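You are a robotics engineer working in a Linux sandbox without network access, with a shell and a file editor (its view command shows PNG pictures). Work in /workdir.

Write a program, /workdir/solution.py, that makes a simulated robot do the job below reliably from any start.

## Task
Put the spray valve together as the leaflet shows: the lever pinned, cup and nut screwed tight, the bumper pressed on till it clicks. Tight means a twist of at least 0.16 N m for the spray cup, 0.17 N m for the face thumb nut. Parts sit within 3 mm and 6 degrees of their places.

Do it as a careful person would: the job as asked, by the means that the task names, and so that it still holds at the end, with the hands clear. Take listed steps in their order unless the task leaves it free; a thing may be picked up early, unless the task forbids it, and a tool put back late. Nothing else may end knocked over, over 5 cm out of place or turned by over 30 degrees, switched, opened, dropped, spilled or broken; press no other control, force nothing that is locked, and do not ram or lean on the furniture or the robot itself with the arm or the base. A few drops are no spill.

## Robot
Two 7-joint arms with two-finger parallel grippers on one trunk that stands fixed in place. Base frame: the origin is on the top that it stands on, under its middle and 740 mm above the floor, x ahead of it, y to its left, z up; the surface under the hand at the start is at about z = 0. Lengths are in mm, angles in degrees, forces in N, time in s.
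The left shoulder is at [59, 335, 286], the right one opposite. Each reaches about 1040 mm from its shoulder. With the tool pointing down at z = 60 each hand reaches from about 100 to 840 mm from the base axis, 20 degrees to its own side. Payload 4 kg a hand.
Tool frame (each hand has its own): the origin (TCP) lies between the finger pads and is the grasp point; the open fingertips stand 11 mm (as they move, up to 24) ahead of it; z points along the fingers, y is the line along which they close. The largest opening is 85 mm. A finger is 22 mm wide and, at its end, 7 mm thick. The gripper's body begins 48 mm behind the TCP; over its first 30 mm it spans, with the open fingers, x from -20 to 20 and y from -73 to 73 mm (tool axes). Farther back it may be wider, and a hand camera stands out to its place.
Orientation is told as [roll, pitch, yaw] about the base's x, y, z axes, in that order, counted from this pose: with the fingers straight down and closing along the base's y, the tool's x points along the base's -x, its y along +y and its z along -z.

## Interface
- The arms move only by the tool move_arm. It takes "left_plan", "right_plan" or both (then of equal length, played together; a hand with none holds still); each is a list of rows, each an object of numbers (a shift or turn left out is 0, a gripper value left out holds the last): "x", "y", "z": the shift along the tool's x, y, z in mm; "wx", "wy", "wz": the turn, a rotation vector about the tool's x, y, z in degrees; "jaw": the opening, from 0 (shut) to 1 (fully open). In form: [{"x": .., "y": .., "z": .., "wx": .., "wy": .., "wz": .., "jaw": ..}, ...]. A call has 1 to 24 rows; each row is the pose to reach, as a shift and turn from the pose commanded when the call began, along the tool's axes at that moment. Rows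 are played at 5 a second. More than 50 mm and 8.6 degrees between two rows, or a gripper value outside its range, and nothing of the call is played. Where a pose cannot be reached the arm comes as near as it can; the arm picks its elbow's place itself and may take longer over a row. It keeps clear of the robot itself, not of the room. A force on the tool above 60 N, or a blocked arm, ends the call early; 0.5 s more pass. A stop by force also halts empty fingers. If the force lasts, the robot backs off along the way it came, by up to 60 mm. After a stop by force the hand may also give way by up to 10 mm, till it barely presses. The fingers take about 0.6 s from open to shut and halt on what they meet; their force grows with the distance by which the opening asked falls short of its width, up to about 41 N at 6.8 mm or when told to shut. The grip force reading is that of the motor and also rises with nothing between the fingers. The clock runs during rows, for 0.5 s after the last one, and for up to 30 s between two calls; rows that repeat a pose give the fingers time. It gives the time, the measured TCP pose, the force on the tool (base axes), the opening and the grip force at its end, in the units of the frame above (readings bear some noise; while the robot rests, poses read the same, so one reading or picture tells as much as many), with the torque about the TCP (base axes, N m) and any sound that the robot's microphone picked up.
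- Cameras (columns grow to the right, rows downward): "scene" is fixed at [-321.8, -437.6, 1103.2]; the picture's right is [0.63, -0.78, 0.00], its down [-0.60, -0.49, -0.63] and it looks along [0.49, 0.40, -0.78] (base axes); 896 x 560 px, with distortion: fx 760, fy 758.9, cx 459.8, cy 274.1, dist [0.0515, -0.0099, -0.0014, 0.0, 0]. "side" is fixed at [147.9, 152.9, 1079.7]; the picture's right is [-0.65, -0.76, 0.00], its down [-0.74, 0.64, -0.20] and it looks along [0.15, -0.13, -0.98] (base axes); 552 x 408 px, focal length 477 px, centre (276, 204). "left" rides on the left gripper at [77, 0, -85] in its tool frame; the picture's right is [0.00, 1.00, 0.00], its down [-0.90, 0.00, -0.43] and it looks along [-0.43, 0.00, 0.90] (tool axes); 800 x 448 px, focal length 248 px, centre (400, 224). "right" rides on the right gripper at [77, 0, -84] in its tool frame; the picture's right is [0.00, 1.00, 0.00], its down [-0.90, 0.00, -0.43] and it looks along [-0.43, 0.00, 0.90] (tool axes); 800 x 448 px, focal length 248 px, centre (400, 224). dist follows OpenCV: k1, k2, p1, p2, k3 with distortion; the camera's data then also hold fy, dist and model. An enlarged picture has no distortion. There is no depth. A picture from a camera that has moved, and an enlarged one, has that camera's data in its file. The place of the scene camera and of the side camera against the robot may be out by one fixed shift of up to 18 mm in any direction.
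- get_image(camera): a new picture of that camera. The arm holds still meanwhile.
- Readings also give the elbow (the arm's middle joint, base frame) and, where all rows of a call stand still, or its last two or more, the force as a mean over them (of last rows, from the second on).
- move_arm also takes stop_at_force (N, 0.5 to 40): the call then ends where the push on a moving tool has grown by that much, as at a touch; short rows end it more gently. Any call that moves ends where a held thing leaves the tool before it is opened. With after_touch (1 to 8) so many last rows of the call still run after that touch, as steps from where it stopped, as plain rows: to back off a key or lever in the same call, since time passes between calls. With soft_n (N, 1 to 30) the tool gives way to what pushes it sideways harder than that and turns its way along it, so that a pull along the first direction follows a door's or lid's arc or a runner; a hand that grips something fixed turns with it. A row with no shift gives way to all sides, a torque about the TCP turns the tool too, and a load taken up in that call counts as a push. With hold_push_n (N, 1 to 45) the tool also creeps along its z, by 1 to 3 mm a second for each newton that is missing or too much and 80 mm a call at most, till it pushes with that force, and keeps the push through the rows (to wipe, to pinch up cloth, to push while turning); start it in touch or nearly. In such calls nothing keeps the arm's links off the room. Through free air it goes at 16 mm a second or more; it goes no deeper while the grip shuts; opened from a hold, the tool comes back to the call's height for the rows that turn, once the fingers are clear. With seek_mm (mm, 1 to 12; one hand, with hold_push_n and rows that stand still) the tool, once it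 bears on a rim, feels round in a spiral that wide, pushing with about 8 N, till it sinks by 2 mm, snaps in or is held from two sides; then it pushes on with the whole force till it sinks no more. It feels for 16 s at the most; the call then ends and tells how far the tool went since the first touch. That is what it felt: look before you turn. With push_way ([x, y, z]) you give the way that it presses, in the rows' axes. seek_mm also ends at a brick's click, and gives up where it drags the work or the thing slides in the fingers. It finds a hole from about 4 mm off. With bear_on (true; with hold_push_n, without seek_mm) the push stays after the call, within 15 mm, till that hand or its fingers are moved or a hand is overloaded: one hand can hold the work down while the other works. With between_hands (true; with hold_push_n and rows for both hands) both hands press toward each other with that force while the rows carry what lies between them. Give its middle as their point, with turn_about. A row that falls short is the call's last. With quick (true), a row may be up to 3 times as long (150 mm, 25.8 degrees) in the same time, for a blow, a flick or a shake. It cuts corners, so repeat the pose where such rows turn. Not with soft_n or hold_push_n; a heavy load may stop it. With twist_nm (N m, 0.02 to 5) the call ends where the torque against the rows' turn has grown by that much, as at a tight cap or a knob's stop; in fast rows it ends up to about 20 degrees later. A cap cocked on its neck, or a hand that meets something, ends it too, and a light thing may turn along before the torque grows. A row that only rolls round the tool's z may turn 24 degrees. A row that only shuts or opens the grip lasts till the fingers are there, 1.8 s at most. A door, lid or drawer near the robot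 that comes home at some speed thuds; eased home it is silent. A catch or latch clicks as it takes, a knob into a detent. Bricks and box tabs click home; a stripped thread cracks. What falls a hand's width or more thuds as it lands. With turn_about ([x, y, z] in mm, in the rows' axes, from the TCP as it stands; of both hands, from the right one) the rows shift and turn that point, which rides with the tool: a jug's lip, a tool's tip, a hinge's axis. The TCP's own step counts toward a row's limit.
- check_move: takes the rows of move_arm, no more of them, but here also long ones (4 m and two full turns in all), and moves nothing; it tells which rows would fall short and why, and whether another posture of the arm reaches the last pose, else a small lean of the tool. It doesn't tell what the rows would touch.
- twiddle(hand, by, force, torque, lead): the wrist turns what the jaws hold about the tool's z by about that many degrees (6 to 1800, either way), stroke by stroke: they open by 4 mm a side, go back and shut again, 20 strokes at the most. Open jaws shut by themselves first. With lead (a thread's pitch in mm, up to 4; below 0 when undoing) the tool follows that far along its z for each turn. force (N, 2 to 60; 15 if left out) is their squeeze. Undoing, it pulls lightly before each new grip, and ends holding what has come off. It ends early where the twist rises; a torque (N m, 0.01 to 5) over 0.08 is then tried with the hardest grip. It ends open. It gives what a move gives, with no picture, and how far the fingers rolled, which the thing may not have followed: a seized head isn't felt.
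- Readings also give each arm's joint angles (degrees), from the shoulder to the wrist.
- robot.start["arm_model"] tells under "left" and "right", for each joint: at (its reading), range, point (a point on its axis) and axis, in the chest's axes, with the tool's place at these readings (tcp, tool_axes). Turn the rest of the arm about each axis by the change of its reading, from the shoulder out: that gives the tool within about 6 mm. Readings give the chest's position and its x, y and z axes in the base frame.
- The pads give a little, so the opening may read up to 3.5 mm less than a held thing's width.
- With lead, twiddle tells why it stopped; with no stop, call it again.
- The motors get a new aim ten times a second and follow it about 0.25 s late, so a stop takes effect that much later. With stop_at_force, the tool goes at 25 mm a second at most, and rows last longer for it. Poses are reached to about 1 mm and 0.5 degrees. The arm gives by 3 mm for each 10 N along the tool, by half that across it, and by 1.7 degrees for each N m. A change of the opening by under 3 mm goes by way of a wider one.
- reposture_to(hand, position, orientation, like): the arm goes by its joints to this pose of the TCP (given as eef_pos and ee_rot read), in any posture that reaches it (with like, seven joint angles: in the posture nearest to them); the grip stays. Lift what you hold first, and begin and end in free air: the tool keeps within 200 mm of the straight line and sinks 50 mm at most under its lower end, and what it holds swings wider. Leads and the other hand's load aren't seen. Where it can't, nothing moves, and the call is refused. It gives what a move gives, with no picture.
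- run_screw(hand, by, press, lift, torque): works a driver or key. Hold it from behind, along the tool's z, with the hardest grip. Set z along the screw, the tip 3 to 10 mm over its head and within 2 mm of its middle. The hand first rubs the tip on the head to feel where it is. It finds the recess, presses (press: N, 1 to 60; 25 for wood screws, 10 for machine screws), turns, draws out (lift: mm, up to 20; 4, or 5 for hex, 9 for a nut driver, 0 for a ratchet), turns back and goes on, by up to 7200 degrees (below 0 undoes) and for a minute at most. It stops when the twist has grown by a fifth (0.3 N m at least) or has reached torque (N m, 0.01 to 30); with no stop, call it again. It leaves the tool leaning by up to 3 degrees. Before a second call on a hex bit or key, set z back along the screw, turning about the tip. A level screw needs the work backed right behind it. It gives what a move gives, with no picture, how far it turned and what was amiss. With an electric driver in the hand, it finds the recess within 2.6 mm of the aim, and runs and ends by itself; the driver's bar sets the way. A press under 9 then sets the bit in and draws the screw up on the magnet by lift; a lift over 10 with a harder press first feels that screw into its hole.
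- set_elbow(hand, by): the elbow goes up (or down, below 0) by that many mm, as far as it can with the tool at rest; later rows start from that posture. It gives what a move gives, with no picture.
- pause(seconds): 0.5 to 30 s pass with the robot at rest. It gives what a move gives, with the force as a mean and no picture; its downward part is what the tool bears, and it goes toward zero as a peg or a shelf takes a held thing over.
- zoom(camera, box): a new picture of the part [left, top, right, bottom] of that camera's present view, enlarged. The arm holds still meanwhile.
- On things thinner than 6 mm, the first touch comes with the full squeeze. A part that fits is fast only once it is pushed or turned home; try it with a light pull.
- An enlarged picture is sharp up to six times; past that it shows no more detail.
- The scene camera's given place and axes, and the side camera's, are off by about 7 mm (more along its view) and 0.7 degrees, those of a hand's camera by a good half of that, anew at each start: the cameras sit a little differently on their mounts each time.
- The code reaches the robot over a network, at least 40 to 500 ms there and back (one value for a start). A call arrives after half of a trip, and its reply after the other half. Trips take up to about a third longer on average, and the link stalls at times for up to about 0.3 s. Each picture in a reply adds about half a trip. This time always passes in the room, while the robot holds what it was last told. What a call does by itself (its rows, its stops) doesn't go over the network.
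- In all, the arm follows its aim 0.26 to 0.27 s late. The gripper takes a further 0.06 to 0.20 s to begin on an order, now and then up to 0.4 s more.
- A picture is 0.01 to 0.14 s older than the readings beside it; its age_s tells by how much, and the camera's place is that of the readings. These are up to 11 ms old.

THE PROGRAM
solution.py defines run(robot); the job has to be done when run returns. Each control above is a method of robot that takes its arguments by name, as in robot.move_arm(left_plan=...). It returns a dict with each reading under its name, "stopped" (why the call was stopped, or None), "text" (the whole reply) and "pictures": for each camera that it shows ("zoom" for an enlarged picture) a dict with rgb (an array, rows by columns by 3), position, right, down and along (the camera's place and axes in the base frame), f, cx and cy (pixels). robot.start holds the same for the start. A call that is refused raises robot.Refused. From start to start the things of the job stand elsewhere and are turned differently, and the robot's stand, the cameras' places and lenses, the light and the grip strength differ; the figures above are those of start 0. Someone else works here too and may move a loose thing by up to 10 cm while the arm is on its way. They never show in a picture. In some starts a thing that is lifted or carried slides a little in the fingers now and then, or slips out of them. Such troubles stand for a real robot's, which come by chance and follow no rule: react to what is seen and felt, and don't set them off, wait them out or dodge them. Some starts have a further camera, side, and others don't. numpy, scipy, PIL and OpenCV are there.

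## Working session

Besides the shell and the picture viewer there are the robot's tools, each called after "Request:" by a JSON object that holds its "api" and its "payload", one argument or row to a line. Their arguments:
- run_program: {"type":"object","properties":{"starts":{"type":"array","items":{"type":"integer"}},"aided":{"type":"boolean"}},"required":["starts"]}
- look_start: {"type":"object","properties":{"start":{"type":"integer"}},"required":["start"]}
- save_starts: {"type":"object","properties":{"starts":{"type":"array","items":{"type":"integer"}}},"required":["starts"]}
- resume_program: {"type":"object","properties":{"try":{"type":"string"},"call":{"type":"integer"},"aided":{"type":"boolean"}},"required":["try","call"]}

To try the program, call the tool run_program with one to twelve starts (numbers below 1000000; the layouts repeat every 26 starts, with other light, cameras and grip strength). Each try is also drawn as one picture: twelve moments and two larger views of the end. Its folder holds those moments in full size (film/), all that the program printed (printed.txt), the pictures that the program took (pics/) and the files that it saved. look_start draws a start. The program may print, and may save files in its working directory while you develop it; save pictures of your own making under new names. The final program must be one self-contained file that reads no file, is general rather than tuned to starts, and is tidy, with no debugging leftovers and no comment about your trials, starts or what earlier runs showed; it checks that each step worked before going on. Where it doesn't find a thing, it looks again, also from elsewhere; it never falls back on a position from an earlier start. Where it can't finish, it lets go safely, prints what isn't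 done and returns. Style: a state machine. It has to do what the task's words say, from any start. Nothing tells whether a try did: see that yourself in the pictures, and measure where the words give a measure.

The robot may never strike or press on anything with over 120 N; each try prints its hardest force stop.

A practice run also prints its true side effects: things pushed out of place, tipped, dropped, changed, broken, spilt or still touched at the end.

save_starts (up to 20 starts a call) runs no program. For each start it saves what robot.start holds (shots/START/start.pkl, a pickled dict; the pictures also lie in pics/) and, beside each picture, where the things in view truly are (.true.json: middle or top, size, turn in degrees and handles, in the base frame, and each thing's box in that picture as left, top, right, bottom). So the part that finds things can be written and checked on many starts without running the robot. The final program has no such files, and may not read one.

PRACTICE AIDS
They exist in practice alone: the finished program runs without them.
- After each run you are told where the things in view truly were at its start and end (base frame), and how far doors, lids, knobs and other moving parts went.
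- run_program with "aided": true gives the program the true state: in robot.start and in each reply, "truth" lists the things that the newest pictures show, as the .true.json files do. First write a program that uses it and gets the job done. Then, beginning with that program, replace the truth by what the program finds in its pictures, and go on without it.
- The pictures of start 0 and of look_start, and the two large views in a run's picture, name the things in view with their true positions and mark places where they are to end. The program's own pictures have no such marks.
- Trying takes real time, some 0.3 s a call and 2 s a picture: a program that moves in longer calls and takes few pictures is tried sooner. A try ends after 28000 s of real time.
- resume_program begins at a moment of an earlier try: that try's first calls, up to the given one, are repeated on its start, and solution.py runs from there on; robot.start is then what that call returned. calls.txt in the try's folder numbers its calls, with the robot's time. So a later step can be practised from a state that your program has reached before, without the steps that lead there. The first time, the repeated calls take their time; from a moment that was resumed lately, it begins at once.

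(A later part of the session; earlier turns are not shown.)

```bash
cd /workdir; cat src/n_job.py
```

```text
# ----------------------------------------------------------------- the job

# The parts in the leaflet's order: the state that puts each on, and the one that finishes and checks it.
STEPS = {RING: ("thread_ring", "centre_ring"), CARTRIDGE: ("insert_cartridge", "push_home"), PIN: ("pin_lever", "push_home"),
         LEVER: ("pin_lever", "hang_lever"), STRAINER: ("drop_in", "check_seat"), RESTRICTOR: ("drop_in", "check_seat"),
         CUP: ("start_thread", "tighten"), GASKET: ("drop_in", "check_seat"), FACE: ("drop_in", "check_seat"),
         NUT: ("start_thread", "tighten"), BUMPER: ("press_on", "check_seat")}
TRIES = 8


class Job:
    """A state machine: each state is a method that gives the name of the next."""

    def __init__(self, robot):
        self.link, self.room = Link(robot), Room()
        self.hands = [Hand(self.link, self.room, side) for side in ("left", "right")]
        self.hands[0].other, self.hands[1].other = self.hands[::-1]
        self.bench = Bench(self.room, self.hands)
        self.fetcher = Fetcher(self.bench)
        # The ring lies loose and the later steps may jolt it, so it is checked once more at the end.
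        self.todo, self.troubles = [BODY, *STEPS, RING], collections.Counter()
        self.worker, self.holder = self.hands[0], None
        self.brought, self.supposed = set(), set()

    @property
    def part(self):
        return self.todo[0] if self.todo else None

    def run(self, state="calibrate"):
        while state != "end":
            try:
                state = self.enter(state)
            except (Trouble, self.link.robot.Refused) as trouble:
                print("In %s: %s" % (state, trouble))
                self.troubles[self.part] += 1
                if self.troubles[self.part] >= TRIES + 3:
                    state = "end"
                elif self.troubles[self.part] >= TRIES or state == "finish":
                    state = "finish"
                else:
                    state = "choose" if isinstance(trouble, Misfit) else "recover"
        undone = ", ".join(part.name for part in STEPS if part in self.todo)
        print("Not done: " + undone if undone else "The spray valve is put together.")

    def enter(self, state):
        return getattr(self, state)()

    def choose(self):
        if self.part is None:
            return "finish"
        return "stand_body" if self.part is BODY else STEPS[self.part][self.part in self.bench.fitted]

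    def next_part(self):
        self.todo.pop(0)
        return "choose"

    # -- getting ready

    def calibrate(self):
        """Find how the hands' cameras sit, by the look of their own fingers."""
        self.room.things["unknown"] = [block(np.eye(4), [200, -900, 0], [900, 900, 270])]
        for hand in self.hands:
            best = 0.0
            for rise in (60.0, 60.0, 0.0):
                correction, support = mount_error(hand.zoom([215, 240, 585, 447]))
                if support > best:
                    best, hand.correction = support, correction
                if best > 0.8:
                    break
                hand.line(raised(hand.goal, rise) @ turn(Z, 20.0))
        return "survey"

    def survey(self):
        """Find all things anew; a part that was fetched and is nowhere clearly seen may be in its place, which its check will tell."""
        bench, part = self.bench, self.part
        merits = bench.survey((BODY, *LOOSE) if part is BODY else (BODY, part, LEVER if part is PIN else BODY))
        if BODY not in bench.places:
            raise Trouble("the valve body has not been found")
        if self.room.things.pop("unknown", None):
            for thing, T in bench.places.items():
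                bench.note_cradle(thing, T)
        if RING in bench.places and norm((bench.places[RING] - bench.body)[:2, 3]) < 30.0:
            bench.note_fitted(RING, HOMES[RING])
        elif part in self.brought and merits.get(part, 1.0) < (0.24 if part not in self.supposed else DOUBTFUL):
            self.supposed.add(part)
            bench.note_fitted(part, HOMES[part])
        if part is not BODY and PIN not in bench.fitted:
            self.todo.insert(0, BODY)
        return "choose"

    def way_to_stand(self):
        """The body's way to a pose on the bare table at which the hands can do all their work."""
        body, loose = self.bench.body, [part.name for part in LOOSE]
        fixed = self.room.solids(("table", BODY.name, *loose))
        spots = [body[:2, 3], *itertools.product(range(220, 441, 20), range(-200, 261, 20))]
        stands = [body] + [shift(*spot) @ turn(Z, yaw) for spot in spots for yaw in (0, -20, 20)]

        def rooms(poses):
            plates = np.array([carry(T, PLATE) for T in poses])
            return clearance(plates, fixed), np.array([clearance(plates, self.room.things.get(name, []), 45.0) for name in loose])

        room, gaps = rooms(stands)
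        penalties = np.array([0.2 * norm(T[:2, 3] - [330.0, 60.0]) + abs(bearing(T[:3, 0])) for T in stands])
        penalties += 2.0 * (45.0 - np.maximum(gaps, 8.0)).sum(0)
        order = np.argsort(penalties + 200.0 * (gaps < 8.0).sum(0) + [0.15 * apart(T, body)[0] for T in stands])
        left, right = self.hands
        needs = ((LEVER, LEVER_GRIPS[0], right), (PIN, PIN_GRIPS[0][1], left),
                 (CARTRIDGE, CARTRIDGE_GRIPS[0][1], left), (RING, ring_grip(45.0), left))
        choices = []
        for k in [k for k in (0, 1, 2, 3, *order) if room[k] >= 8.0]:
            cost = penalties[k]
            for part, grip, hand in needs:
                if cost < np.inf:
                    cost += self.fetcher.best_way(hand, part, fitting_ways(part, stands[k], grip))[0]
            for penalty, way in dragging_ways(body, stands[k]) if cost < np.inf else ():
                room_along, gaps_along = rooms([body, *way])
                if room_along.min() >= min(4.0, room[0] - 1.0):
                    choices.append((cost + penalty + 200.0 * np.sum(gaps_along.min(1) < 8.0) * bool(way), way))
            if len(choices) >= 50:
                break
        if not choices:
            raise Trouble("there is no place to work on the valve body")
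        return min(choices, key=lambda row: row[0])[1]

    def clear_way(self, way):
        plates = np.array([carry(T, PLATE) for T in way])
        with self.room.with_also("stand", [block(T, [-100, -85, 0], [100, 85, 18]) for T in way[::-3]]):
            for part in [part for part in LOOSE if part in self.bench.places]:
                if clearance(plates, self.room.things[part.name]).min() < 8.0:
                    self.fetcher.set_aside(part, self.hands)

    def drag_body(self, way):
        """The body is too heavy to carry, so the hand bears only most of its weight."""
        def dragging(hand, grip):
            return self.fetcher.best_way(hand, BODY, [[T @ grip for T in way[::-3][::-1]]])

        hand = self.worker = self.fetcher.take(BODY, dragging, self.hands)
        pull = dict(hold_push_n=min(20.0, 0.8 * hand.read("grasp_force")), push_way=[0.0, 0.0, -1.0])
        tools = [T @ inverse(hand.held) for T in way]
        hand.play([hand.goal] * 3 + [raised(T, (hand.goal - T)[2, 3]) for T in tools], **pull)
        place = hand.pose @ hand.held
        hand.way_out = [placed(hand.goal, [*hand.goal[:2, 3], hand.way_out[0][2, 3]])]
        hand.release(WIDTHS[BODY] + 25.0)
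        self.bench.note(BODY, shift(*place[:2, 3]) @ turn(Z, bearing(place[:3, 0])))
        hand.withdraw()
        self.bench.sight_loose(BODY, hand.look_twice(carry(self.bench.body, BODY.skin), hand.goal, hand.aside(hand.goal)))

    def stand_body(self):
        """Stand the body where both hands get at it, its hinge away from the robot."""
        for _ in range(9):
            way = self.way_to_stand()
            if not way:
                return self.next_part()
            self.empty_hands()
            self.clear_way(way)
            self.drag_body(way[:16])
        raise Trouble("the valve body does not come to its stand")

    # -- what the steps share

    def bring(self, part, hands=None):
        """Fetch a part; the hand that holds it, and its way onto the body."""
        hand = self.worker = self.fetcher.fetch(part, hands or self.hands)
        self.brought.add(part)
        return hand, self.way(hand)

    def way(self, hand):
        """The way onto the body for what a hand holds; if there is a choice, its camera stays out of the other hand's sight."""
        ways = fitting_ways(hand.part, self.bench.body, inverse(hand.held))
        for choice in ([way for way in ways if way[0][1, 0] * hand.linkage.out > 0.4], ways):
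            way = self.fetcher.best_way(hand, hand.part, choice)[1]
            if way is not None:
                return way
        raise Trouble("the %s has come to lie badly in the fingers" % hand.part.name)

    def valve_top(self):
        if CUP in self.bench.fitted:
            return carry(self.bench.body @ HOMES[CUP], CUP.skin)
        return carry(self.bench.body, HEAD.skin[HEAD.skin[:, 2] > 112.0])

    def over_valve(self, hand, height, turns):
        """The tool upright over the valve, its fingertips at a height, turned from how it is now by one of some angles."""
        hand.other.make_way()
        tips = self.bench.body[:3, 3] + height * Z
        tools = [reaching(pointing(bearing(hand.pose[:3, 0]) + by), tip(self.part), tips) for by in turns]
        way = self.fetcher.best_way(hand, self.part, [[tool] for tool in tools])[1]
        if way is None:
            raise Trouble("the %s hand cannot get over the valve" % hand.side)
        return way[0]

    def measure(self, hand):
        """Look at the valve and at the part in the fingers, with both cameras if that can be."""
        load = carry(hand.pose, hand.load)
        lookers = [hand] + [hand.other] * hand.other.watch(load, self.bench.scenery(hand.part))
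        self.bench.sight_valve([looker.look(self.valve_top()) for looker in lookers])
        self.bench.sight_held(hand, [looker.look(load) for looker in lookers])
        hand.other.make_way()

    def offset(self, part, T):
        """Where a part at T is, seen from its home on the body."""
        return (inverse(self.bench.body @ HOMES[part]) @ T)[:3, 3]

    def let_go(self, hand, gap):
        part = hand.part
        hand.release(WIDTHS[part] + gap)
        self.bench.note_fitted(part, HOMES[part])

    def sight_fitted(self, part, views, spans, start=np.eye(4), pivot=None):
        """The pose of a part on the body; if it is not seen there, it has to be looked for anew."""
        T = self.bench.body @ HOMES[part]
        frame = placed(T, part.centre(T) if pivot is None else pivot)
        try:
            return self.bench.sight(part, T @ start, views, spans, frame, self.bench.scenery(part), 0.13)
        except Trouble:
            self.bench.note_loose(part)
            raise

    # -- the ring

    def thread_ring(self):
        hand, way = self.bring(RING)
        hand.other.make_way()
        hand.travel(way[0])
        self.measure(hand)
        way = self.way(hand)
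        hand.way_out = way[:1]
        hand.line(way[0], 10.0)
        hand.trim(way[0], Z, 0.6)
        error = shift(*(hand.goal - way[0])[:3, 3] * [1, 1, 0])
        path = [error @ P for A, B in zip(way, way[1:]) for P in blend(A, B, 8.0, 5.0)]
        if hand.play(path, stop_at_force=5.0)["stopped"] and (hand.pose @ hand.held)[2, 3] > 42.0:
            hand.way_out = [T for T in way[::-1] if (T @ hand.held)[2, 3] > (hand.pose @ hand.held)[2, 3]]
            raise Trouble("the ring has caught on the body")
        hand.way_out = way[::-1]
        hand.trim(way[-1], Z)
        hand.slide(-14.0 * Z, 2.0, stop_at_force=2.5)
        hand.slide(Z)
        self.settle_ring(hand, shift(y=40.0 * np.sign(inverse(hand.held)[1, 3]), z=-105.0))
        return "centre_ring"

    def ring_error(self, view, ring):
        """The shift that would centre the ring from the pose that a view shows, judged against the body's foot in that view."""
        foot = self.bench.sight(FOOT, self.bench.body, [view], [4, 4, 0, 0, 0, 2], scenery=self.bench.scenery(), least=0.1)
        return (foot - ring)[:3, 3] * [1, 1, 0]

    def settle_ring(self, hand, retreat):
        """Slide the held ring until it is seen to lie evenly round the post, and leave it there."""
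        bench = self.bench
        for _ in range(3):
            hand.way_out = [hand.goal @ shift(z=-25.0), hand.goal @ retreat]
            view = hand.look(carry(bench.body, FOOT.skin))
            ring = Sighting(RING, hand.pose @ hand.held, [view], [8, 8, 0, 0, 0, 0], scenery=bench.scenery(RING))
            error = self.ring_error(view, ring.pose)
            print("NOTE held", error)
            if ring.merit < SURE or norm(error) < 0.7:
                break
            hand.held = inverse(hand.pose) @ ring.pose
            hand.slide(error, 3.0, stop_at_force=4.0)
        self.let_go(hand, 5.5)
        hand.withdraw()

    def centre_ring(self):
        """See that the ring lies evenly round the body's post, and slide it there if it does not."""
        bench, hand, errors = self.bench, self.worker, []
        bench.note(BODY, raised(bench.body, -bench.body[2, 3]))
        for turns in (range(0, 360, 30), (-150, 180, 150)):
            hand.travel(self.over_valve(hand, 250.0, turns))
            view = hand.look(carry(bench.body, FOOT.skin))
            errors.append(self.ring_error(view, self.sight_fitted(RING, [view], [20, 20, 0, 0, 0, 0])))
        print("NOTE ring", *errors)
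        error = np.mean(errors, axis=0)
        if norm(error) < 2.0:
            return self.next_part()
        bench.note_loose(RING, shift(*-error) @ bench.body @ HOMES[RING])
        with self.room.with_also("post", [solid for part, T in bench.assembly() for solid in part.solids(shift(*-error) @ T)]):
            hand = self.worker = self.fetcher.take(RING, None, self.hands, moving_grips)
        hand.slide(Z)
        self.settle_ring(hand, shift(z=-70.0))
        raise Misfit("the ring lay %.1f mm off" % norm(error))

    # -- the cartridge, the lever and its pin

    def slide_in(self, hand, outside, inside):
        """Put the held part into its hole, from one distance to its home to another."""
        part, home = hand.part, self.bench.body @ HOMES[hand.part]

        def at(gap):
            return home @ shift(x=-gap) @ inverse(hand.held)

        hand.way_out = [at(outside + 4.0), *hand.way_out]
        hand.approach(at(outside), 6.0, 3.0)
        hand.trim(at(outside), home[:3, 0], 0.3)
        asides = [home[:3, 1:3] @ (radius * heading(angle)[:2]) for radius in (1.0, 2.0) for angle in range(0, 360, 60)]
        if not hand.feed(home[:3, 0], outside - inside, min(4.0, 14.0 - inside), asides):
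            raise Trouble("the %s does not go into its hole" % part.name)

    def back_off(self, hand):
        """Let go of a part that is in its hole, and go behind it."""
        part = hand.part
        hand.way_out = [pushing(part, self.bench.body, PUSHERS[part][1])]
        self.let_go(hand, 9.0)
        hand.slide(-30.0 * (self.bench.body @ HOMES[part])[:3, 0], 10.0)
        hand.withdraw()

    def insert_cartridge(self):
        hand, way = self.bring(CARTRIDGE)
        hand.other.make_way()
        hand.travel(way[0])
        self.measure(hand)
        hand.way_out = way[:1]
        self.slide_in(hand, 25.0, least_gap(inverse(hand.held)))
        self.back_off(hand)
        return "push_home"

    def offer_lever(self, hand):
        """Bring the lever's eye between the hinge's ears."""
        bench = self.bench

        def at(gap):
            return bench.body @ lever_pose(gap, LEVER_SWING) @ inverse(hand.held)

        hand.way_out = [hand.goal]
        hand.approach(at(21.0))
        hinge = carry(bench.body, [HINGE, HINGE + 21.0 * X])
        bench.sight_valve([looker.look(self.valve_top()) for looker in self.hands])
        bench.sight_held(hand, [looker.look(hinge, 22.0) for looker in self.hands])
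        hand.line(at(19.0), 5.0)
        hand.trim(at(19.0), bench.body[:3, 0])
        if not hand.feed(-bench.body[:3, 0], 19.0, 2.0, [aside * bench.body[:3, 1] for aside in (1.2, -1.2, 2.4, -2.4)]):
            raise Trouble("the lever does not go between the hinge's ears")
        hand.trim(at(0.0), bench.body[:3, 1], 0.25)

    def pin_lever(self):
        bench = self.bench
        if LEVER not in (*bench.places, *dict(bench.in_hand())):
            raise Trouble("the lever has not been found")
        holder = next((hand for hand in self.hands if hand.part is LEVER), None) or self.hands[int(bench.places[LEVER][2, 2] > 0)]
        self.bring(LEVER, [holder])
        setter, _ = self.bring(PIN, [holder.other])
        setter.make_way()
        for hand in (holder, setter):
            hand.travel(self.way(hand)[0])
        setter.way_out = [setter.goal, raised(setter.goal, 70.0)]
        self.offer_lever(holder)
        setter.approach(bench.body @ HOMES[PIN] @ shift(x=-38.0) @ inverse(setter.held), 10.0, 4.0)
        bench.sight_held(setter, [hand.look(carry(setter.pose, setter.load)) for hand in self.hands])
        self.slide_in(setter, 33.0, 10.0)
        holder.part, self.holder = None, holder
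        holder.way_out = [holder.goal @ shift(z=-60.0)]
        bench.note_fitted(LEVER, lever_pose(0.0, LEVER_SWING))
        self.back_off(setter)
        return "push_home"

    def push_home(self):
        """Push the cartridge or the pin in with the shut fingers."""
        hand, part, bench = self.worker, self.part, self.bench
        waiting = pushing(part, bench.body, PUSHERS[part][1])
        if self.holder is None:
            hand.other.make_way()
        hand.travel(waiting, 0.0)
        for pushes in range(4):
            hand.way_out = [waiting, raised(waiting, 80.0)]
            bench.sight_valve([hand.look(self.valve_top())])
            home = bench.body @ HOMES[part]
            view = hand.look(carry(home, part.skin), 14.0)
            gap = -self.offset(part, self.sight_fitted(part, [view], [7, 0.7, 0.7, 0, 0, 1], shift(x=-5.0)))[0]
            if pushes and gap < 2.0:
                hand.withdraw()
                return self.next_part()
            hand.approach(pushing(part, bench.body, gap + 3.0), 6.0)
            hand.line(pushing(part, bench.body, -3.0), 1.0, stop_at_force=3.0 + pushes)
            hand.press(home[:3, 0], 5.0 + pushes)
            hand.line(waiting, 10.0)
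        raise Trouble("the %s does not go home" % part.name)

    def hang_lever(self):
        """Let the pinned lever down gently, and see that it hangs from the hinge."""
        hand, body = self.holder or self.worker, self.bench.body
        lever = carry(body @ HOMES[LEVER], LEVER.skin)
        hand.other.make_way()
        if self.holder:
            hand.set_fingers(WIDTHS[LEVER] + 5.0)
            hand.play(hanging_way(body, hand.goal))
            hand.way_out, self.holder = [hand.goal @ shift(z=-70.0)], None
            hand.set_fingers(WIDTHS[LEVER] + 14.0)
            hand.withdraw()
        else:
            hand.watch(lever, self.bench.scenery(LEVER))
        self.bench.note_fitted(LEVER, HOMES[LEVER])
        self.sight_fitted(LEVER, [hand.look(lever)], [1.5, 1.5, 1.5, 0, 0, 8], pivot=carry(body, HINGE))
        return self.next_part()

    # -- the parts that go on from above

    def lower_on(self):
        """Fetch the part and lower it onto the valve as far as it goes by itself."""
        part, (mouth, entered, seat) = self.part, HEIGHTS[self.part]
        hand, way = self.bring(part)
        hand.other.make_way()
        yaw = placed(way[0] @ hand.held, 0.0)
        hand.travel(shift(*-30.0 * way[0][:2, 0]) @ way[0])
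        self.measure(hand)
        if apart(yaw @ inverse(hand.held), way[0])[1] > 25.0:
            raise Misfit("the %s lies in the fingers at another angle" % part.name)

        def at(height):
            return placed(yaw, self.bench.body[:3, 3] + height * Z) @ inverse(hand.held)

        hand.way_out = [at(max(mouth, 214.0 * (CUP in self.bench.fitted)) + 45.0)]
        hand.line(at(mouth + 35.0), 15.0)
        hand.approach(at(mouth + 3.5), 6.0, 3.0)
        hand.trim(at(mouth + 3.5), Z, 0.3)
        hand.slide((seat - mouth - 5.0) * Z, 1.5, stop_at_force=3.0)
        for seeks in range(4):
            fingers_on_rim = part is GASKET and carry(hand.pose, [tip(part, -11.0), tip(part, 11.0)])[:, 2].min() < mouth + 1.2
            if fingers_on_rim or (hand.pose @ hand.held)[2, 3] < entered:
                return hand
            if seeks < 3:
                hand.press(-Z, 6.0, seek_mm=3.0)
        raise Trouble("the %s does not go into its place" % part.name)

    def drop_in(self):
        hand = self.lower_on()
        self.let_go(hand, 9.0)
        hand.withdraw()
        return "check_seat"

    def clicked(self):
        return [sound for sound in self.link.sounds if sound in ("snap", "click", "pop")][-1:] in (["snap"], ["click"])

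    def press_on(self):
        self.link.sounds.clear()
        hand = self.lower_on()
        for force in (8.0, 14.0, 20.0, 28.0):
            if not self.clicked():
                hand.slide(-14.0 * Z, 1.0, stop_at_force=force)
        self.let_go(hand, 14.0)
        hand.withdraw()
        return "check_seat"

    def start_thread(self):
        """Give the part a first turn onto its thread under a light push, before letting go of it."""
        hand = self.lower_on()
        upright = hand.pose[2, 2] < -0.95
        if upright:
            axis, start = shift(*(hand.pose @ hand.held)[:3, 3]), raised(hand.goal, -1.5)
            hand.play([about(axis, turn(Z, -by)) @ start for by in np.linspace(0.0, FIRST_TURN, 13)], twist_nm=0.15)
        hand.way_out = [raised(hand.goal, 55.0)]
        self.let_go(hand, 14.0)
        if not upright:
            hand.withdraw()
        return "tighten"

    def look_down(self, hand, opening=None):
        """Pictures of the valve's top from two sides, which set the valve's place right; the hand ends upright over it."""
        part, (mouth, _, seat) = self.part, HEIGHTS[self.part]
        above = self.over_valve(hand, max(seat + part.high[2], mouth) + 40.0, range(0, 360, 30))
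        points = np.vstack([carry(self.bench.body @ HOMES[part], part.skin), self.valve_top()[self.valve_top()[:, 2] > 160.0]])
        views = hand.look_twice(points, hand.aside(above), above, opening)
        self.bench.sight_valve(views)
        return views

    def tighten(self):
        hand, part = self.worker, self.part
        if not hand.way_out:
            self.sight_fitted(part, self.look_down(hand, WIDTHS[part] + 14.0), [1, 1, 4, 0, 0, 0], shift(z=3.0))
            hand.way_out = [hand.goal]
        tips = [*self.bench.body[:2, 3], HEIGHTS[part][2] + TIP_HEIGHTS[part][0] + 3.0]
        for twist in TWISTS:
            tool = reaching(pointing(bearing(hand.pose[:3, 0])), tip(part), tips)
            hand.approach(tool, 6.0)
            hand.trim(tool, within=0.4)
            reply = hand.work("twiddle", by=1440, lead=PITCHES[part], torque=twist)
            hand.way_out = [raised(hand.goal, 55.0)]
            hand.set_fingers(WIDTHS[part] + 14.0)
            if "torque asked" in (reply["stopped"] or ""):
                hand.withdraw()
                return "check_seat"
            if "on nothing" in (reply["stopped"] or ""):
                break
        raise Trouble("the %s does not get tight" % part.name)

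    def check_seat(self):
        """See that the part sits in its place; one that does not is taken off and put on anew."""
        part, bench = self.part, self.bench
        views = self.look_down(self.worker)
        seen = self.sight_fitted(part, views, [1, 1, 4, 0, 0, 0], shift(z=1.0))
        if part is STRAINER and not shows_paint(part, "brass", seen, views, bench.scenery(part)):
            bench.note_loose(part)
            raise Trouble("the valve's bore is empty")
        aside, rise = norm(self.offset(part, seen)[:2]), seen[2, 3] - HEIGHTS[part][2]
        print("NOTE %s %.1f %.1f" % (part.name.split()[-1][:4], aside, rise))
        if aside < 2.5 and rise < (2.5 if part in (*PITCHES, BUMPER) else 6.0) and (part is not BUMPER or self.clicked()):
            return self.next_part()
        if part not in PITCHES:
            bench.note_loose(part, bench.sight(part, seen, views, [5, 5, 5, 12, 12, 0], scenery=bench.scenery(part)))
        raise Misfit("the %s does not sit in its place" % part.name)

    # -- ending, and starting anew

    def empty_hands(self):
        for hand in self.hands:
            if hand.part:
                self.fetcher.put_down(hand, self.fetcher.setting(hand.part, self.hands))

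    def clear_hands(self):
        if self.holder:
            self.holder.release(WIDTHS[LEVER] + 14.0)
            self.holder = None
            self.bench.note_fitted(LEVER, HOMES[LEVER])
        for hand in (self.worker, self.worker.other):
            if hand.part in (BODY, None) and hand.read("grasp_force") > 5.0:
                hand.release(hand.opening + 14.0)
            hand.withdraw()
        for hand in (self.worker, self.worker.other):
            hand.make_way()

    def recover(self):
        self.bench.fallen.add(self.part)
        self.clear_hands()
        return "survey"

    def finish(self):
        """Set down what the hands may still hold, and take them clear of the work."""
        self.clear_hands()
        self.empty_hands()
        self.clear_hands()
        return "end"


def run(robot):
    Job(robot).run()
```

```bash
cd /workdir; cat src/j_grips.py src/k_bench.py src/l_fetching.py src/m_places.py
```

```text
# ------------------------------------------------------------------- grips
# A grip is (penalty, the part's pose, the tool's pose in the part's frame, the opening to come with).

WIDTHS = {BODY: 29.9, RING: 6.5, CARTRIDGE: 21.0, PIN: 15.6, LEVER: 9.9, STRAINER: 13.2, RESTRICTOR: 12.8, CUP: 53.3,
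          GASKET: 38.8, FACE: 39.5, NUT: 24.3, BUMPER: 58.7}
# Where the fingertips stand above the foot of a round part, and how much higher they may.
TIP_HEIGHTS = {STRAINER: (7.5, 1.5), RESTRICTOR: (4.5, 1.0), CUP: (8.0, 2.5), GASKET: (2.7, 0.0), FACE: (6.0, 1.0),
               NUT: (6.5, 4.0), BUMPER: (7.0, 6.0)}
# From where to where along its axis a round part is widest.
WAISTS = {STRAINER: (0.0, 13.4), RESTRICTOR: (0.0, 9.6), CUP: (12.4, 15.3), GASKET: (0.0, 5.3), FACE: (0.0, 11.2),
          NUT: (5.1, 16.0), BUMPER: (0.0, 22.0)}
# What a part lies on in its tray, as corners of blocks round its middle.
CRADLES = {RING: [([-48, y - 3.5, 0], [48, y + 3.5, 12]) for y in (-18, 18)],
           GASKET: [([-27, y - 3, 0], [27, y + 3, 12]) for y in (-12, 12)],
           LEVER: [([x - 4, -30, 0], [x + 4, 30, 12]) for x in (-42, 38)],
           PIN: [([-30, -13, 0], [20, 13, 18])], CARTRIDGE: [([-8, -11, 0], [14, 11, 20])]}


def tip(part, x=0.0):
    """A point of the fingers' front edge while they hold a part."""
    return np.array([x, 0.0, tip_reach(WIDTHS[part])])


def ring_grip(lean):
    """The fingers on either side of the ring's wire, leaning along it."""
    return reaching(pointing(180.0, lean), tip(RING, -11.0), [0.0, 38.9, -8.3])


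def end_grips(part, *rows):
    """Grips on a long part's back end; the rows give the penalty, the lean and the place of the fingers' rear corner."""
    return [(penalty, reaching(pointing(0.0, lean), tip(part, -11.0), [x, 0.0, z])) for penalty, lean, x, z in rows]


# The pin and the cartridge are taken clear of the posts of their cradles, or of the table.
CARTRIDGE_GRIPS = end_grips(CARTRIDGE, (0, 35, -22.3, -12.3), (40, 28, -25.0, -11.3), (30, 45, -16.5, -11.0),
                            (70, 35, -17.0, -6.8), (70, 45, -13.5, -6.8))
PIN_GRIPS = end_grips(PIN, (0, 0, -18.5, -5.5), (20, -10, -18.5, -2.5), (45, -20, -18.5, 1.0))
LEVER_GRIPS = [turn(X, 90.0 - 90.0 * side) @ reaching(pointing(4.5 * side), tip(LEVER), [-37.5, -10.8 * side, -6.0])
               for side in (1, -1)]
BODY_GRIPS = [placed(pointing(camera), 140.0 * Z) for camera in (0.0, 180.0)]


def leaned(part, grip, lean):
    """An upright grip with the tool leaning about the line along which the fingers close; they reach as low as before."""
    return grip @ shift(x=11.0 * lean / 45.0) @ about(shift(*tip(part, -11.0 * np.sign(lean))), turn(Y, lean))


def upright_grips(part, T, leans):
    """Grips on a round part that stands, from all sides; a small one may sit off the middle of the pads."""
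    (height, spare), width = TIP_HEIGHTS[part], WIDTHS[part]
    asides = (0.0, -4.0, 4.0, -8.0, 8.0) if width < 20.0 else (0.0, -3.0, 3.0)
    grips = [(15.0 * lift + 8.0 * abs(aside) + 3.0 * abs(lean),
              leaned(part, reaching(pointing(0.0), tip(part, aside), (height + lift - min(abs(lean) / 10.0, height - 2.3)) * Z), lean))
             for lift in np.unique([0.0, spare]) for lean in leans for aside in (asides if abs(lean) < 10.0 else (0.0,))]
    return [(penalty + extra, T @ turn(Z, yaw), grip, width + gap)
            for yaw in range(0, 360, 10) for penalty, grip in grips for gap, extra in ((16.0, 0.0), (7.0, 30.0))]


def fallen_grips(part, T, lowest):
    """Grips on a round part that has fallen over; the fingers stay above a height on its axis."""
    waist, tilt = np.linspace(*WAISTS[part], 15)[:, None] * Z, np.degrees(np.arccos(np.clip(T[2, 2], -1.0, 1.0)))
    grips = []
    for slant, camera, depth, aside in itertools.product(range(45, 181, 15), (0.0, 180.0), (6.0, 3.0, 0.0, -3.0), range(-15, 16, 3)):
        grip = reaching(pointing(180.0, slant) @ turn(Z, camera), tip(part, aside) - depth * Z, waist.mean(0))
        x, _, z = (carry(inverse(grip), waist) - tip(part)).T
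        cover = np.mean((np.abs(x) < 10.5) & (z < -0.5))
        clear = carry(grip, [tip(part, -11.0), tip(part, 11.0)])[:, 2].min() >= lowest
        if clear and cover > 0.3 and abs(slant - tilt) < 50.0:
            grips.append((0.5 * abs(slant - tilt) + 60.0 * (1.0 - cover) + 0.1 * camera + 3.0 * (6.0 - depth) + abs(aside), grip))
    yaws = range(0, 360, 30) if tilt > 170.0 else (bearing(T[2, :3]),)
    return [(penalty, T @ turn(Z, yaw), grip, WIDTHS[part] + 12.0) for yaw in yaws for penalty, grip in grips]


def lying_grips(part, T, grips, lifts):
    """Grips on a long part, also a little higher up and with the fingers less open."""
    up = np.sign(T[2, 2])
    return [(penalty + 15.0 * lift + extra, T, raised(grip, up * lift), WIDTHS[part] + gap)
            for penalty, grip in grips for lift in lifts for gap, extra in ((13.0, 0.0), (7.0, 30.0))]


def ring_grips(T, leans):
    return [(15.0 * lift + lean - 45.0, T @ turn(Z, yaw), raised(grip, lift), WIDTHS[RING] + 7.5) for yaw in range(0, 360, 10)
            for lean in leans for grip in (ring_grip(lean), mirrored(ring_grip(lean))) for lift in (0.0, 2.0, 4.5, 7.0)]


def working_grips(part, T):
    """The grips with which a part that lies so can be put straight into its place."""
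    if part is BODY:
        return [(0.0, T, grip, WIDTHS[part] + 25.0) for grip in BODY_GRIPS]
    if part is LEVER:
        return lying_grips(part, T, [(-5.0 * lean, leaned(part, LEVER_GRIPS[int(T[2, 2] < 0)], lean)) for lean in (0.0, -5.0, -10.0)],
                           (0.0, 2.0, 4.0))
    if part.round_about is X:
        return lying_grips(part, T, PIN_GRIPS if part is PIN else CARTRIDGE_GRIPS, (0.0, 1.5, 3.0))
    if part is RING:
        return ring_grips(T, (45.0,))
    return upright_grips(part, T, (0.0, -7.0, 7.0)) if T[2, 2] > 0.9 else fallen_grips(part, T, TIP_HEIGHTS[part][0])


def moving_grips(part, T):
    """Further grips, which will do for moving a part to a better place."""
    leans = (0.0, -15.0, 15.0, -30.0, 30.0, -45.0, 45.0)
    if part is RING:
        return ring_grips(T, (45.0, 55.0, 65.0))
    if part in TIP_HEIGHTS:
        return upright_grips(part, T, leans) if T[2, 2] > 0.9 else fallen_grips(part, T, -4.0)
    if part is LEVER or part.round_about is X:
        grip = LEVER_GRIPS[int(T[2, 2] < 0)] if part is LEVER else reaching(pointing(0.0), tip(part), [-7.5, 0.0, -5.5])
        grips = [(2.0 * abs(lean), leaned(part, grip @ turn(Z, by), lean)) for by in (0.0, 180.0) for lean in leans[:5]
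                 if part is not PIN or lean * (90.0 - by) <= 0.0]
        return lying_grips(part, T, grips, (0.0, 1.5))
    return working_grips(part, T)


def rest_for(part, grip):
    """How a part that is held so is best set down; a round one as near to upright as the tool allows."""
    back = -grip[:3, 2]
    if part.round_about is not Z:
        return part.resting(np.sign(back[2]) * Z)
    ups = [R[2, 2] * Z + abs(R[2, 0]) * unit(back * [1, 1, 0]) for R in part.rests] + [-Z] * (part in MARKS)
    return part.resting(max(ups, key=lambda up: up[2] + 9.0 * min(up @ back - 0.6, 0.0)))


# --------------------------------------------------------------- the bench

LOOSE = (RING, LEVER, BUMPER, CUP, GASKET, FACE, CARTRIDGE, PIN, NUT, RESTRICTOR, STRAINER)
FOOT, HEAD = Part("valve foot", BODY.shape[:1]), Part("valve head", BODY.shape[1:])
# Where the left hand looks from (x, y, z and its camera's bearing), in turn; the right one mirrors it.
STATIONS = ((300, 230, 470, 180), (400, 120, 430, 0), (200, 90, 380, -50), (480, 440, 440, 180), (290, 560, 400, 10))


class Sighting:
    """A part laid onto some views, and how well it fits them."""

    def __init__(self, part, T, views, spans, frame=None, scenery=()):
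        frame = shift(*part.centre(T)) if frame is None else frame
        fit = Fit(part.shape, T, views, spans, frame, scenery, part.grain)
        self.pose, self.support = fit.pose, fit.support
        self.merit = fit.support * likeness(part, fit.pose, views, scenery)


class Bench:
    """What is known of the things on the table."""

    def __init__(self, room, hands):
        self.room, self.hands = room, hands
        self.fixtures, self.places, self.fitted, self.mistakes = [], {}, {}, []
        self.cradles, self.fallen = {}, set()

    @property
    def body(self):
        return self.places[BODY]

    def assembly(self):
        """The body and the parts on it, each with its pose."""
        return [(BODY, self.body), *((part, self.body @ T) for part, T in self.fitted.items())]

    def in_hand(self):
        return [(hand.part, hand.pose @ hand.held) for hand in self.hands if hand.part]

    def scenery(self, *without):
        """What may hide a part near the body."""
        things = [(part.shape, T) for part, T in self.assembly() + self.in_hand() if part not in without]
        return things + [finger for hand in self.hands if hand.part for finger in fingers(hand.pose, hand.opening)]

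    def note(self, part, T):
        self.places[part] = T
        things = self.assembly() if part is BODY else [(part, T)]
        self.room.things[part.name] = [solid for thing, U in things for solid in thing.solids(U)]

    def forget(self, part):
        self.places.pop(part, None)
        self.room.things.pop(part.name, None)

    def note_fitted(self, part, T):
        self.forget(part)
        self.fitted[part] = T
        self.note(BODY, self.body)

    def note_loose(self, part, T=None):
        """A part is not on the body after all; T: where it is, if that is known."""
        self.fitted.pop(part, None)
        self.note(BODY, self.body)
        if T is not None:
            self.note(part, T)

    def tray_under(self, point):
        return next((T for part, T in self.fixtures if part is TRAY and np.all(np.abs(carry(inverse(T), point)[:2]) < [168, 128])), None)

    def level(self, part, point):
        """The height of what a part lies on at a point."""
        if part is BODY:
            return 0.0
        if BODY in self.places and np.all(np.abs(carry(inverse(self.body), point)[:2]) < BODY.high[:2]):
            return PLATE_TOP
        if self.tray_under(point) is None:
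            return 0.0
        return part.levels[1] if norm((point - self.cradles.get(part, point))[:2]) < 12.0 else TRAY_FLOOR

    def note_cradle(self, part, T):
        tray = self.tray_under(T[:3, 3])
        if part in CRADLES and tray is not None:
            frame = placed(tray if part.round_about is Z else T, T[:3, 3] * [1, 1, 0])
            self.cradles[part] = T[:3, 3]
            self.room.things[part.name + " cradle"] = [block(frame, low, high) for low, high in CRADLES[part]]

    # -- the whole table

    def take_station(self, hand, T):
        if abs(T[1, 3]) < 200.0:
            hand.other.make_way()
        hand.travel(T)

    def views_from(self, station):
        views, T = [], placed(pointing(station[3]), station[:3])
        for hand, tool in zip(self.hands, (T, mirrored(T))):
            try:
                self.take_station(hand, tool)
                views.append(hand.overlook())
            except Trouble as trouble:
                print(trouble)
        return views

    def look_again(self, view, points):
        self.take_station(view.hand, view.tool)
        return view.hand.look(points, 12.0)

    def find_fixtures(self, survey):
        for part, solids in ((LEAFLET, leaflet_solids), (TRAY, tray_solids), (TRAY, tray_solids)):
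            if sum(other is part for other, _ in self.fixtures) < (2 if part is TRAY else 1):
                merit, T, _ = survey.find(part, self.within_reach, self.fixtures)
                if merit > 0.25:
                    self.fixtures.append((part, placed(T, T[:3, 3] * [1, 1, 0])))
                    self.room.things["%s %d" % (part.name, len(self.fixtures))] = solids(self.fixtures[-1][1])
        return len(self.fixtures) == 3

    def within_reach(self, places):
        """Which of some places are on the table, in whose middle the leaflet stands, and near enough."""
        near = (places[:, 0] > -150.0) & (np.hypot(places[:, 0], places[:, 1]) < 900.0)
        for T in [T for part, T in self.fixtures if part is LEAFLET]:
            near &= np.abs(carry(inverse(T), places)[:, 1]) < TABLE_HALF + 20.0
        return near

    def find_part(self, survey, part, known, look_again):
        """The merit and the pose of a part's best sighting, set onto what it lies on."""
        def allowed(places):
            wrong = [np.linalg.norm(places[:, :2] - spot[:2], axis=1) < 6.0 for other, spot in self.mistakes if other is part]
            return self.within_reach(places) & (np.sum(wrong, axis=0) < 2)

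        if part is BODY:
            whole = [piece.moved(T) for thing, T in [(BODY, np.eye(4)), *self.fitted.items()] for piece in thing.shape]
            merit, T, _ = survey.find(Part(BODY.name, whole, levels=(0.0,)), allowed, known)
            return merit, self.body if T is not None and BODY in self.places and max(apart(T, self.body)) < 4.0 else T
        best = survey.find(part, allowed, known, part.rests[:1], look_again)
        if len(part.rests) > 1 and best[0] < (0.5 if part in self.fallen else SURE):
            lying = survey.find(part, allowed, known, part.rests[1:], look_again if best[0] < SURE else None)
            best = lying if lying[0] > best[0] + 0.05 else best
        merit, T, view = best
        if T is None:
            return merit, T
        sight = part.centre(T) - view.eye
        return merit, shift(*sight / sight[2] * (self.level(part, T[:3, 3]) - part.foot(T))) @ T

    def survey(self, needed):
        """Find all that lies about anew, from further stations too until the needed parts are found; gives their merits."""
        held = [part for part, _ in self.in_hand()]
        merits = {part: 0.0 for part in (BODY, *LOOSE) if part not in self.fitted and part not in held}
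        for station in STATIONS:
            survey = Survey(self.views_from(station))
            complete = self.find_fixtures(survey)
            for part in [part for part, merit in merits.items() if merit < SURE]:
                known = self.fixtures + self.in_hand() + (self.assembly() if merits.get(BODY, 0.0) >= SURE else [])
                known += [(other, self.places[other]) for other in LOOSE if merits.get(other, 0.0) >= SURE]
                merit, T = self.find_part(survey, part, known, self.look_again if part in needed else None)
                if merit > max(merits[part], DOUBTFUL):
                    merits[part] = merit
                    self.note(part, T)
            if complete and all(merits.get(part, 1.0) >= SURE for part in needed):
                break
        for part in [part for part, merit in merits.items() if merit == 0.0]:
            self.forget(part)
        return merits

    def free_places(self, part, rest):
        """Poses in which a part can lie by itself, on the table or in a tray, at spots that are well spread."""
< truncated lines 288-322 >
...     if part is not BODY and (part in self.fallen or best.merit < SURE):
            for start in [best.pose, T] + [part.reversed(T)] * (part is NUT):
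                leaning = attempt(start, 10.0)
                best = leaning if leaning.merit > 1.2 * best.merit else best
        if best.merit < (0.25 if part is BODY else DOUBTFUL):
            self.mistakes.append((part, part.centre(T)))
            raise Trouble("the %s is not seen where it should be" % part.name)
        T, level = best.pose, self.level(part, best.pose[:3, 3])
        if 0.1 < abs(part.foot(T) - level) < 2.0:
            T = Sighting(part, raised(T, level - part.foot(T)), views, [1.5, 1.5, 0, 0, 0, 2.0 * part.has_yaw(T)], scenery=scenery).pose
        self.note(part, self.right_way_up(part, T, views))

    def right_way_up(self, part, T, views):
        return part.reversed(T) if part in MARKS and part in self.fallen and seems_reversed(part, T, views) else T

    def sight_valve(self, views):
        """Set the body's place right by the look of its head, or of the cup once that is on it."""
        top, body = CUP if CUP in self.fitted else HEAD, raised(self.body, -self.body[2, 3])
        T = body @ self.fitted.get(top, np.eye(4))
        seen = self.sight(top, T, views, [4, 4, 1.5 * (len(views) > 1), 0, 0, 3.0 * (top is HEAD)], shift(*body[:3, 3] + 160.0 * Z),
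                          self.scenery(BODY if top is HEAD else top), 0.22)
        body = seen @ inverse(T) @ body
        self.note(BODY, raised(body, np.clip(body[2, 3], -1.5, 1.5) - body[2, 3]))

    def sight_held(self, hand, views):
        """Set right how the part lies in the fingers, in which it may have slid or turned."""
        part, T = hand.part, hand.pose @ hand.held
        frame, scenery = hand.pose @ shift(*tip(part) - 5.0 * Z), self.scenery(part)
        swing_span = min(2.0, 90.0 / part.radius)
        best = Sighting(part, T, views, [*[0.6 * len(views)] * 3, 1.0, swing_span, 1.0], frame, scenery)
        for pitches, gain in (((0.0,), 1.1), ((-10.0, 10.0, -22.0, 22.0), 1.15)):
            for pitch in pitches:
                wide = Sighting(part, about(frame, turn(Y, pitch)) @ T, views, [5, 1, 5, 2, 6, 2], frame, scenery)
                best = wide if wide.merit > gain * best.merit else best
            if best.merit > SURE:
                break
        if best.merit < DOUBTFUL:
            raise Trouble("the %s is not seen in the fingers" % part.name)
        taken_upright = hand.held[2, 2] < -0.95
        hand.held = inverse(hand.pose) @ (best.pose if taken_upright else self.right_way_up(part, best.pose, views))


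# ---------------------------------------------------------------- fetching
# A way is a list of tool poses. A use is a function: for a hand and its grip it gives the cost and the way of what is to be done.

Plan = collections.namedtuple("Plan", "cost hand place grip opening")
NO_WAY = (np.inf, None)


class NoGrip(Trouble):
    """A part cannot be taken as it lies."""


def cheapest(rows):
    return min([NO_WAY, *rows], key=lambda row: row[0])


def hover(part, place, tool):
    """The tool raised till its fingers are well above a part."""
    return raised(tool, carry(place, part.skin)[:, 2].max() - carry(tool, tip(part))[2] + 32.0)


def remembered(use):
    """A use that is worked out only once for grips that are turned alike."""
    known = {}

    def recall(hand, grip):
        key = hand, grip[:3, :3].round(2).tobytes()
        if key not in known:
            known[key] = use(hand, grip)
        return known[key]

    return recall


class Fetcher:
    """Takes parts up with grips that suit their use, and sets them down."""

    def __init__(self, bench):
        self.bench, self.room, self.hands = bench, bench.room, bench.hands
        self.tried = []

    def best_way(self, hand, part, ways):
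        """The cost and the poses of the way that suits a hand best."""
        solids = self.room.solids((BODY.name, part.name, "stand")) + hand.other.solids(parked=True)
        return cheapest((hand.cost(way, WIDTHS[part], solids), way) for way in ways)

    def fitting(self, part, hands):
        """The use of putting a part onto the body, by one of the hands."""
        return lambda hand, grip: self.best_way(hand, part, fitting_ways(part, self.bench.body, grip)) if hand in hands else NO_WAY

    def setting(self, part, hands):
        """The use of setting a part down, if that can be where one of the hands can then take it for fitting."""
        fitting, stages = remembered(self.fitting(part, hands)), {}

        def stage_cost(place):
            cost = self.plan(part, place, working_grips, fitting, 2.0).cost
            return cost if cost < np.inf else 500.0 + self.plan(part, place, moving_grips, None, 2.0).cost

        def stages_for(rest):
            for places in self.bench.free_places(part, rest):
                yield from zip(map(stage_cost, places) if part.has_yaw(rest) else [*map(stage_cost, places[:1])] * len(places), places)

        def use(hand, grip):
            rest, best = rest_for(part, grip), NO_WAY
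            if rest.round(1).tobytes() not in stages:
                stages[rest.round(1).tobytes()] = sorted(stages_for(rest), key=lambda row: row[0])
            solids, opening = self.room.solids((part.name,)) + hand.other.solids(parked=True), WIDTHS[part] + 14.0
            for cost, place in stages[rest.round(1).tobytes()]:
                way = [hover(part, place, place @ grip), place @ grip]
                if cost < best[0] and clearance(carry(way[1], hand_skin(opening)), above_floor(solids)) > 5.0:
                    best = cheapest([best, (cost + hand.cost(way, opening, solids), way)])
            return best

        return use

    def plan(self, part, T, grips, use, least_room, hands=None):
        """The cheapest of the grips that leave the fingers enough room; one that has been tried in vain costs more."""
        solids = self.room.solids((part.name, "stand", part.name + " cradle" if part.round_about is X else ""))
        best, reaches = Plan(np.inf, *[None] * 4), {}
        for penalty, place, grip, opening in sorted(grips(part, T), key=lambda row: row[0]):
            if penalty >= best.cost:
                break
            tool, skin = place @ grip, np.vstack([hand_skin(opening), hand_skin(WIDTHS[part])])
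            tips = carry(tool, skin[skin[:, 2] > -60.0])
            room, room_above = clearance(np.array([tips, tips + 4.0 * Z]), solids, 6.0)
            penalty += 6.0 * (6.0 - room_above) + 150.0 * np.clip(1.0 - room, 0.0, 1.0)
            penalty += 60.0 * sum(np.dot(apart(tool, other), [1.0, 0.5]) < 12.0 for other in self.tried)
            for hand in (hands or self.hands) if room >= least_room and penalty < best.cost else ():
                cost, reach = penalty + (use(hand, grip)[0] if use else 0.0), (hand, tool[:3, :3].round(2).tobytes(), opening)
                if cost < best.cost and reach not in reaches:
                    reaches[reach] = hand.cost([hover(part, place, tool), tool], opening, solids + hand.other.solids(parked=True))
                if cost + reaches.get(reach, np.inf) < best.cost:
                    best = Plan(cost + reaches[reach], hand, place, grip, opening)
        return best

    def choose_grip(self, part, grips, use, least_room, hands):
        if part not in self.bench.places:
            raise Trouble("the %s has not been found" % part.name)
        plan = self.plan(part, self.bench.places[part], grips, use, least_room, hands)
        if plan.hand is None:
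            raise NoGrip("no grip suits the %s as it lies" % part.name)
        return plan

    def take(self, part, use, hands, grips=working_grips):
        """Shut one of the hands on a part."""
        use = use and remembered(use)
        _, hand, place, grip, opening = self.choose_grip(part, grips, use, -1.5, hands)
        hand.other.make_way()
        above = hover(part, place, place @ grip)
        self.bench.sight_loose(part, hand.look_twice(carry(place, part.skin), hand.aside(above), above, opening))
        _, hand, place, grip, opening = self.choose_grip(part, grips, use, 0.0, [hand])
        tool, above = place @ grip, hover(part, place, place @ grip)
        self.tried.append(tool)
        hand.travel(above, opening)
        hand.way_out = [above]
        hand.approach(raised(tool, 8.0), 5.0, 4.0)
        hand.trim(raised(tool, 8.0), Z, 0.6)
        flat_ring = part is RING and carry(grip, tip(part, -11.0))[2] > -2.0
        hand.slide(((tool - hand.pose)[2, 3] - 3.0 * flat_ring) * Z, 1.5, stop_at_force=4.0 - flat_ring)
        if (hand.pose - tool)[2, 3] > 2.5:
            raise Trouble("the fingers have met something at the %s" % part.name)
        self.bench.sight(part, place, [hand.look(carry(place, part.skin))], [1.5, 1.5, 0, 0, 0, 0], least=0.1)
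        hand.grip(part, shift(*(inverse(hand.pose) @ tool)[:3, 3] * [1, 0, 1]) @ inverse(grip))
        self.tried.pop()
        self.bench.forget(part)
        return hand

    def lift(self, part, use, hands, grips=working_grips):
        hand = self.take(part, use, hands, grips)
        hand.withdraw()
        return hand

    def fetch(self, part, hands):
        """The hand that then holds the part for fitting; where no grip will do at once, the part is first moved to a better place."""
        fitting = self.fitting(part, hands)
        for hand in self.hands:
            if hand.part is part and fitting(hand, inverse(hand.held))[1]:
                return hand
            if hand.part is part or hand.part and hand in hands:
                self.put_down(hand, self.setting(hand.part, hands if hand.part is part else self.hands))
        for _ in range(2):
            try:
                return self.lift(part, fitting, hands)
            except NoGrip:
                self.set_aside(part, hands)
        return self.lift(part, fitting, hands)

    def set_aside(self, part, users):
        setting = self.setting(part, users)
        self.put_down(self.lift(part, setting, [hand for hand in self.hands if not hand.part], moving_grips), setting)

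    def put_down(self, hand, setting):
        """Lower what the hand holds till the table bears it, and let go."""
        part, (_, way) = hand.part, setting(hand, inverse(hand.held))
        if way is None:
            raise Trouble("there is no place to set the %s down" % part.name)
        hand.other.make_way()
        hand.travel(way[0])
        hand.way_out = way[:1]
        if not hand.line(raised(way[1], 8.0), 4.0, stop_at_force=2.5)["stopped"]:
            hand.line(raised(way[1], -3.0), 1.5, stop_at_force=2.5)
        place = hand.pose @ hand.held
        hand.release(WIDTHS[part] + 14.0)
        self.bench.note(part, raised(place, self.bench.level(part, place[:3, 3]) - part.foot(place)))
        hand.withdraw()


# ------------------------------------------------------- places on the body

def lever_pose(gap, angle):
    """The lever with its eye a gap before the hinge, swung out from hanging by an angle."""
    return shift(*HINGE + gap * X) @ turn(Y, -angle) @ pose(np.stack([Z, -X, -Y], 1), 0.0) @ inverse(LEVER_EYE)


# For the parts that go on from above: the height of their foot as they meet the valve, once they are in, and at home.
HEIGHTS = {STRAINER: (SPIGOT_TOP, 176.5, 156.0), RESTRICTOR: (SPIGOT_TOP, 177.5, 170.0), CUP: (SPIGOT_TOP, 175.0, 168.0),
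           GASKET: (195.5, 194.5, 186.6), FACE: (213.7, 195.0, 192.5), NUT: (213.7, 211.8, 203.8), BUMPER: (195.5, 193.0, 184.0)}
HOMES = {RING: shift(z=21.5), CARTRIDGE: shift(22.0, 0.0, BORE[2]) @ turn(Z, 180.0), LEVER: lever_pose(0.0, 0.0),
         PIN: shift(*HINGE - 6.3 * Y) @ turn(Z, 90.0), **{part: shift(z=heights[2]) for part, heights in HEIGHTS.items()}}
PITCHES = {CUP: 1.35, NUT: 1.1}
TWISTS = (0.25, 0.25, 0.25, 0.25, 0.25, 0.2, 0.2)
FIRST_TURN = 90.0
LEVER_SWING = 60.0

# The ring snakes down past the hinge and the valve's bore: its centre, the bearing of its grip and its two tilts.
RING_WAY = [shift(x, y, z) @ turn(Z, grip - 90.0) @ turn(X, -roll) @ turn(Y, pitch) for x, y, z, grip, roll, pitch in (
    (14.5, 0, 215, 105, 0, 0), (14.5, 0, 160, 105, 0, 0), (13.5, 1, 146, 107, 2, 2), (5, 6, 134, 114, 8, 2),
    (6, 4, 107, 113, 19, 2), (5, 7, 90, 119, 15, 5), (-3, 8, 80, 145, 8, 7), (-4, 4, 42, 145, 6, 10), (0, 0, 32, 145, 3, 10))]
# For the parts that go in sideways: how the shut fingers stand at their back end, and how far behind it they wait.
PUSHERS = {CARTRIDGE: (reaching(pointing(0.0, 35.0), [11.0, 0.0, tip_reach(0.0)], CARTRIDGE.low * X), 34.0),
           PIN: (reaching(pointing(0.0), [11.0, 0.0, tip_reach(0.0)], PIN.low * X - 5.5 * Z), 18.0)}


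def pushing(part, body, gap):
    return body @ HOMES[part] @ shift(x=-gap) @ PUSHERS[part][0]


def least_gap(grip):
    """How far from home a cartridge that is held so has to be let go, lest the fingers meet the hinge's ears."""
    gaps = np.arange(3.0, 12.6, 0.5)
    return next((gap for gap in gaps if abs(carry(inverse(HOMES[CARTRIDGE] @ shift(x=-gap) @ grip), HINGE)[0]) > 19.3), gaps[-1])


def hanging_way(body, tool):
    """The tool's poses while it lets the pinned lever down."""
    hinge, pads = body @ shift(*HINGE), shift(z=16.0)
    return [about(hinge, turn(Y, (LEVER_SWING - 8.0) * share)) @ tool @ about(pads, turn(Y, -25.0 * min(1.0, 1.5 * share)))
            for share in np.linspace(0.0, 1.0, 14)[1:]]


def fitting_ways(part, body, grip):
    """The ways by which a part that is held so can be put onto the body."""
    home = body @ HOMES[part]
    if part is RING:
        return [[body @ (T if grip[1, 3] > 0 else mirrored(T)) @ grip for T in RING_WAY]]
    if part is CARTRIDGE:
        return [[home @ shift(x=-48.0) @ grip, home @ shift(x=-7.0) @ grip, pushing(part, body, 0.0)]]
    if part is PIN:
        return [[home @ shift(-38.0, 0.0, 38.0) @ grip, home @ shift(x=-9.0) @ grip]]
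    if part is LEVER:
        tools = [body @ lever_pose(gap, LEVER_SWING) @ grip for gap in (40.0, 0.0)]
        return [tools + hanging_way(body, tools[1])[6::6]]
    turns = (0.0, FIRST_TURN / 2, FIRST_TURN) if part in PITCHES and grip[2, 2] < -0.95 else (0.0,)
    return [[body @ shift(z=HEIGHTS[part][0] + lift) @ turn(Z, yaw - by) @ grip for lift, by in ((45, 0), *((0, by) for by in turns))]
            for yaw in range(0, 360, 30)]


def dragging_ways(start, goal):
    """The body's ways over the table, with their penalties; it tips least when drawn along its own y."""
    step = (goal - start)[:3, 3]
    for yaw in (bearing(start[:3, 0]), bearing(step) + 90.0, bearing(step) - 90.0):
        stops = [start, placed(turn(Z, yaw), start[:3, 3]), placed(turn(Z, yaw), goal[:3, 3]), goal]
        way = [T for A, B in zip(stops, stops[1:]) if max(apart(A, B)) > 0.5 for T in blend(A, B, 7.0, 6.0)]
        yield len(way) + 40.0 * bool(way) + 1.5 * abs(step @ heading(yaw)), way


PLATE = box_skin([-75.0, -60.0, 1.0], [75.0, 60.0, 18.0], 12.0)
```

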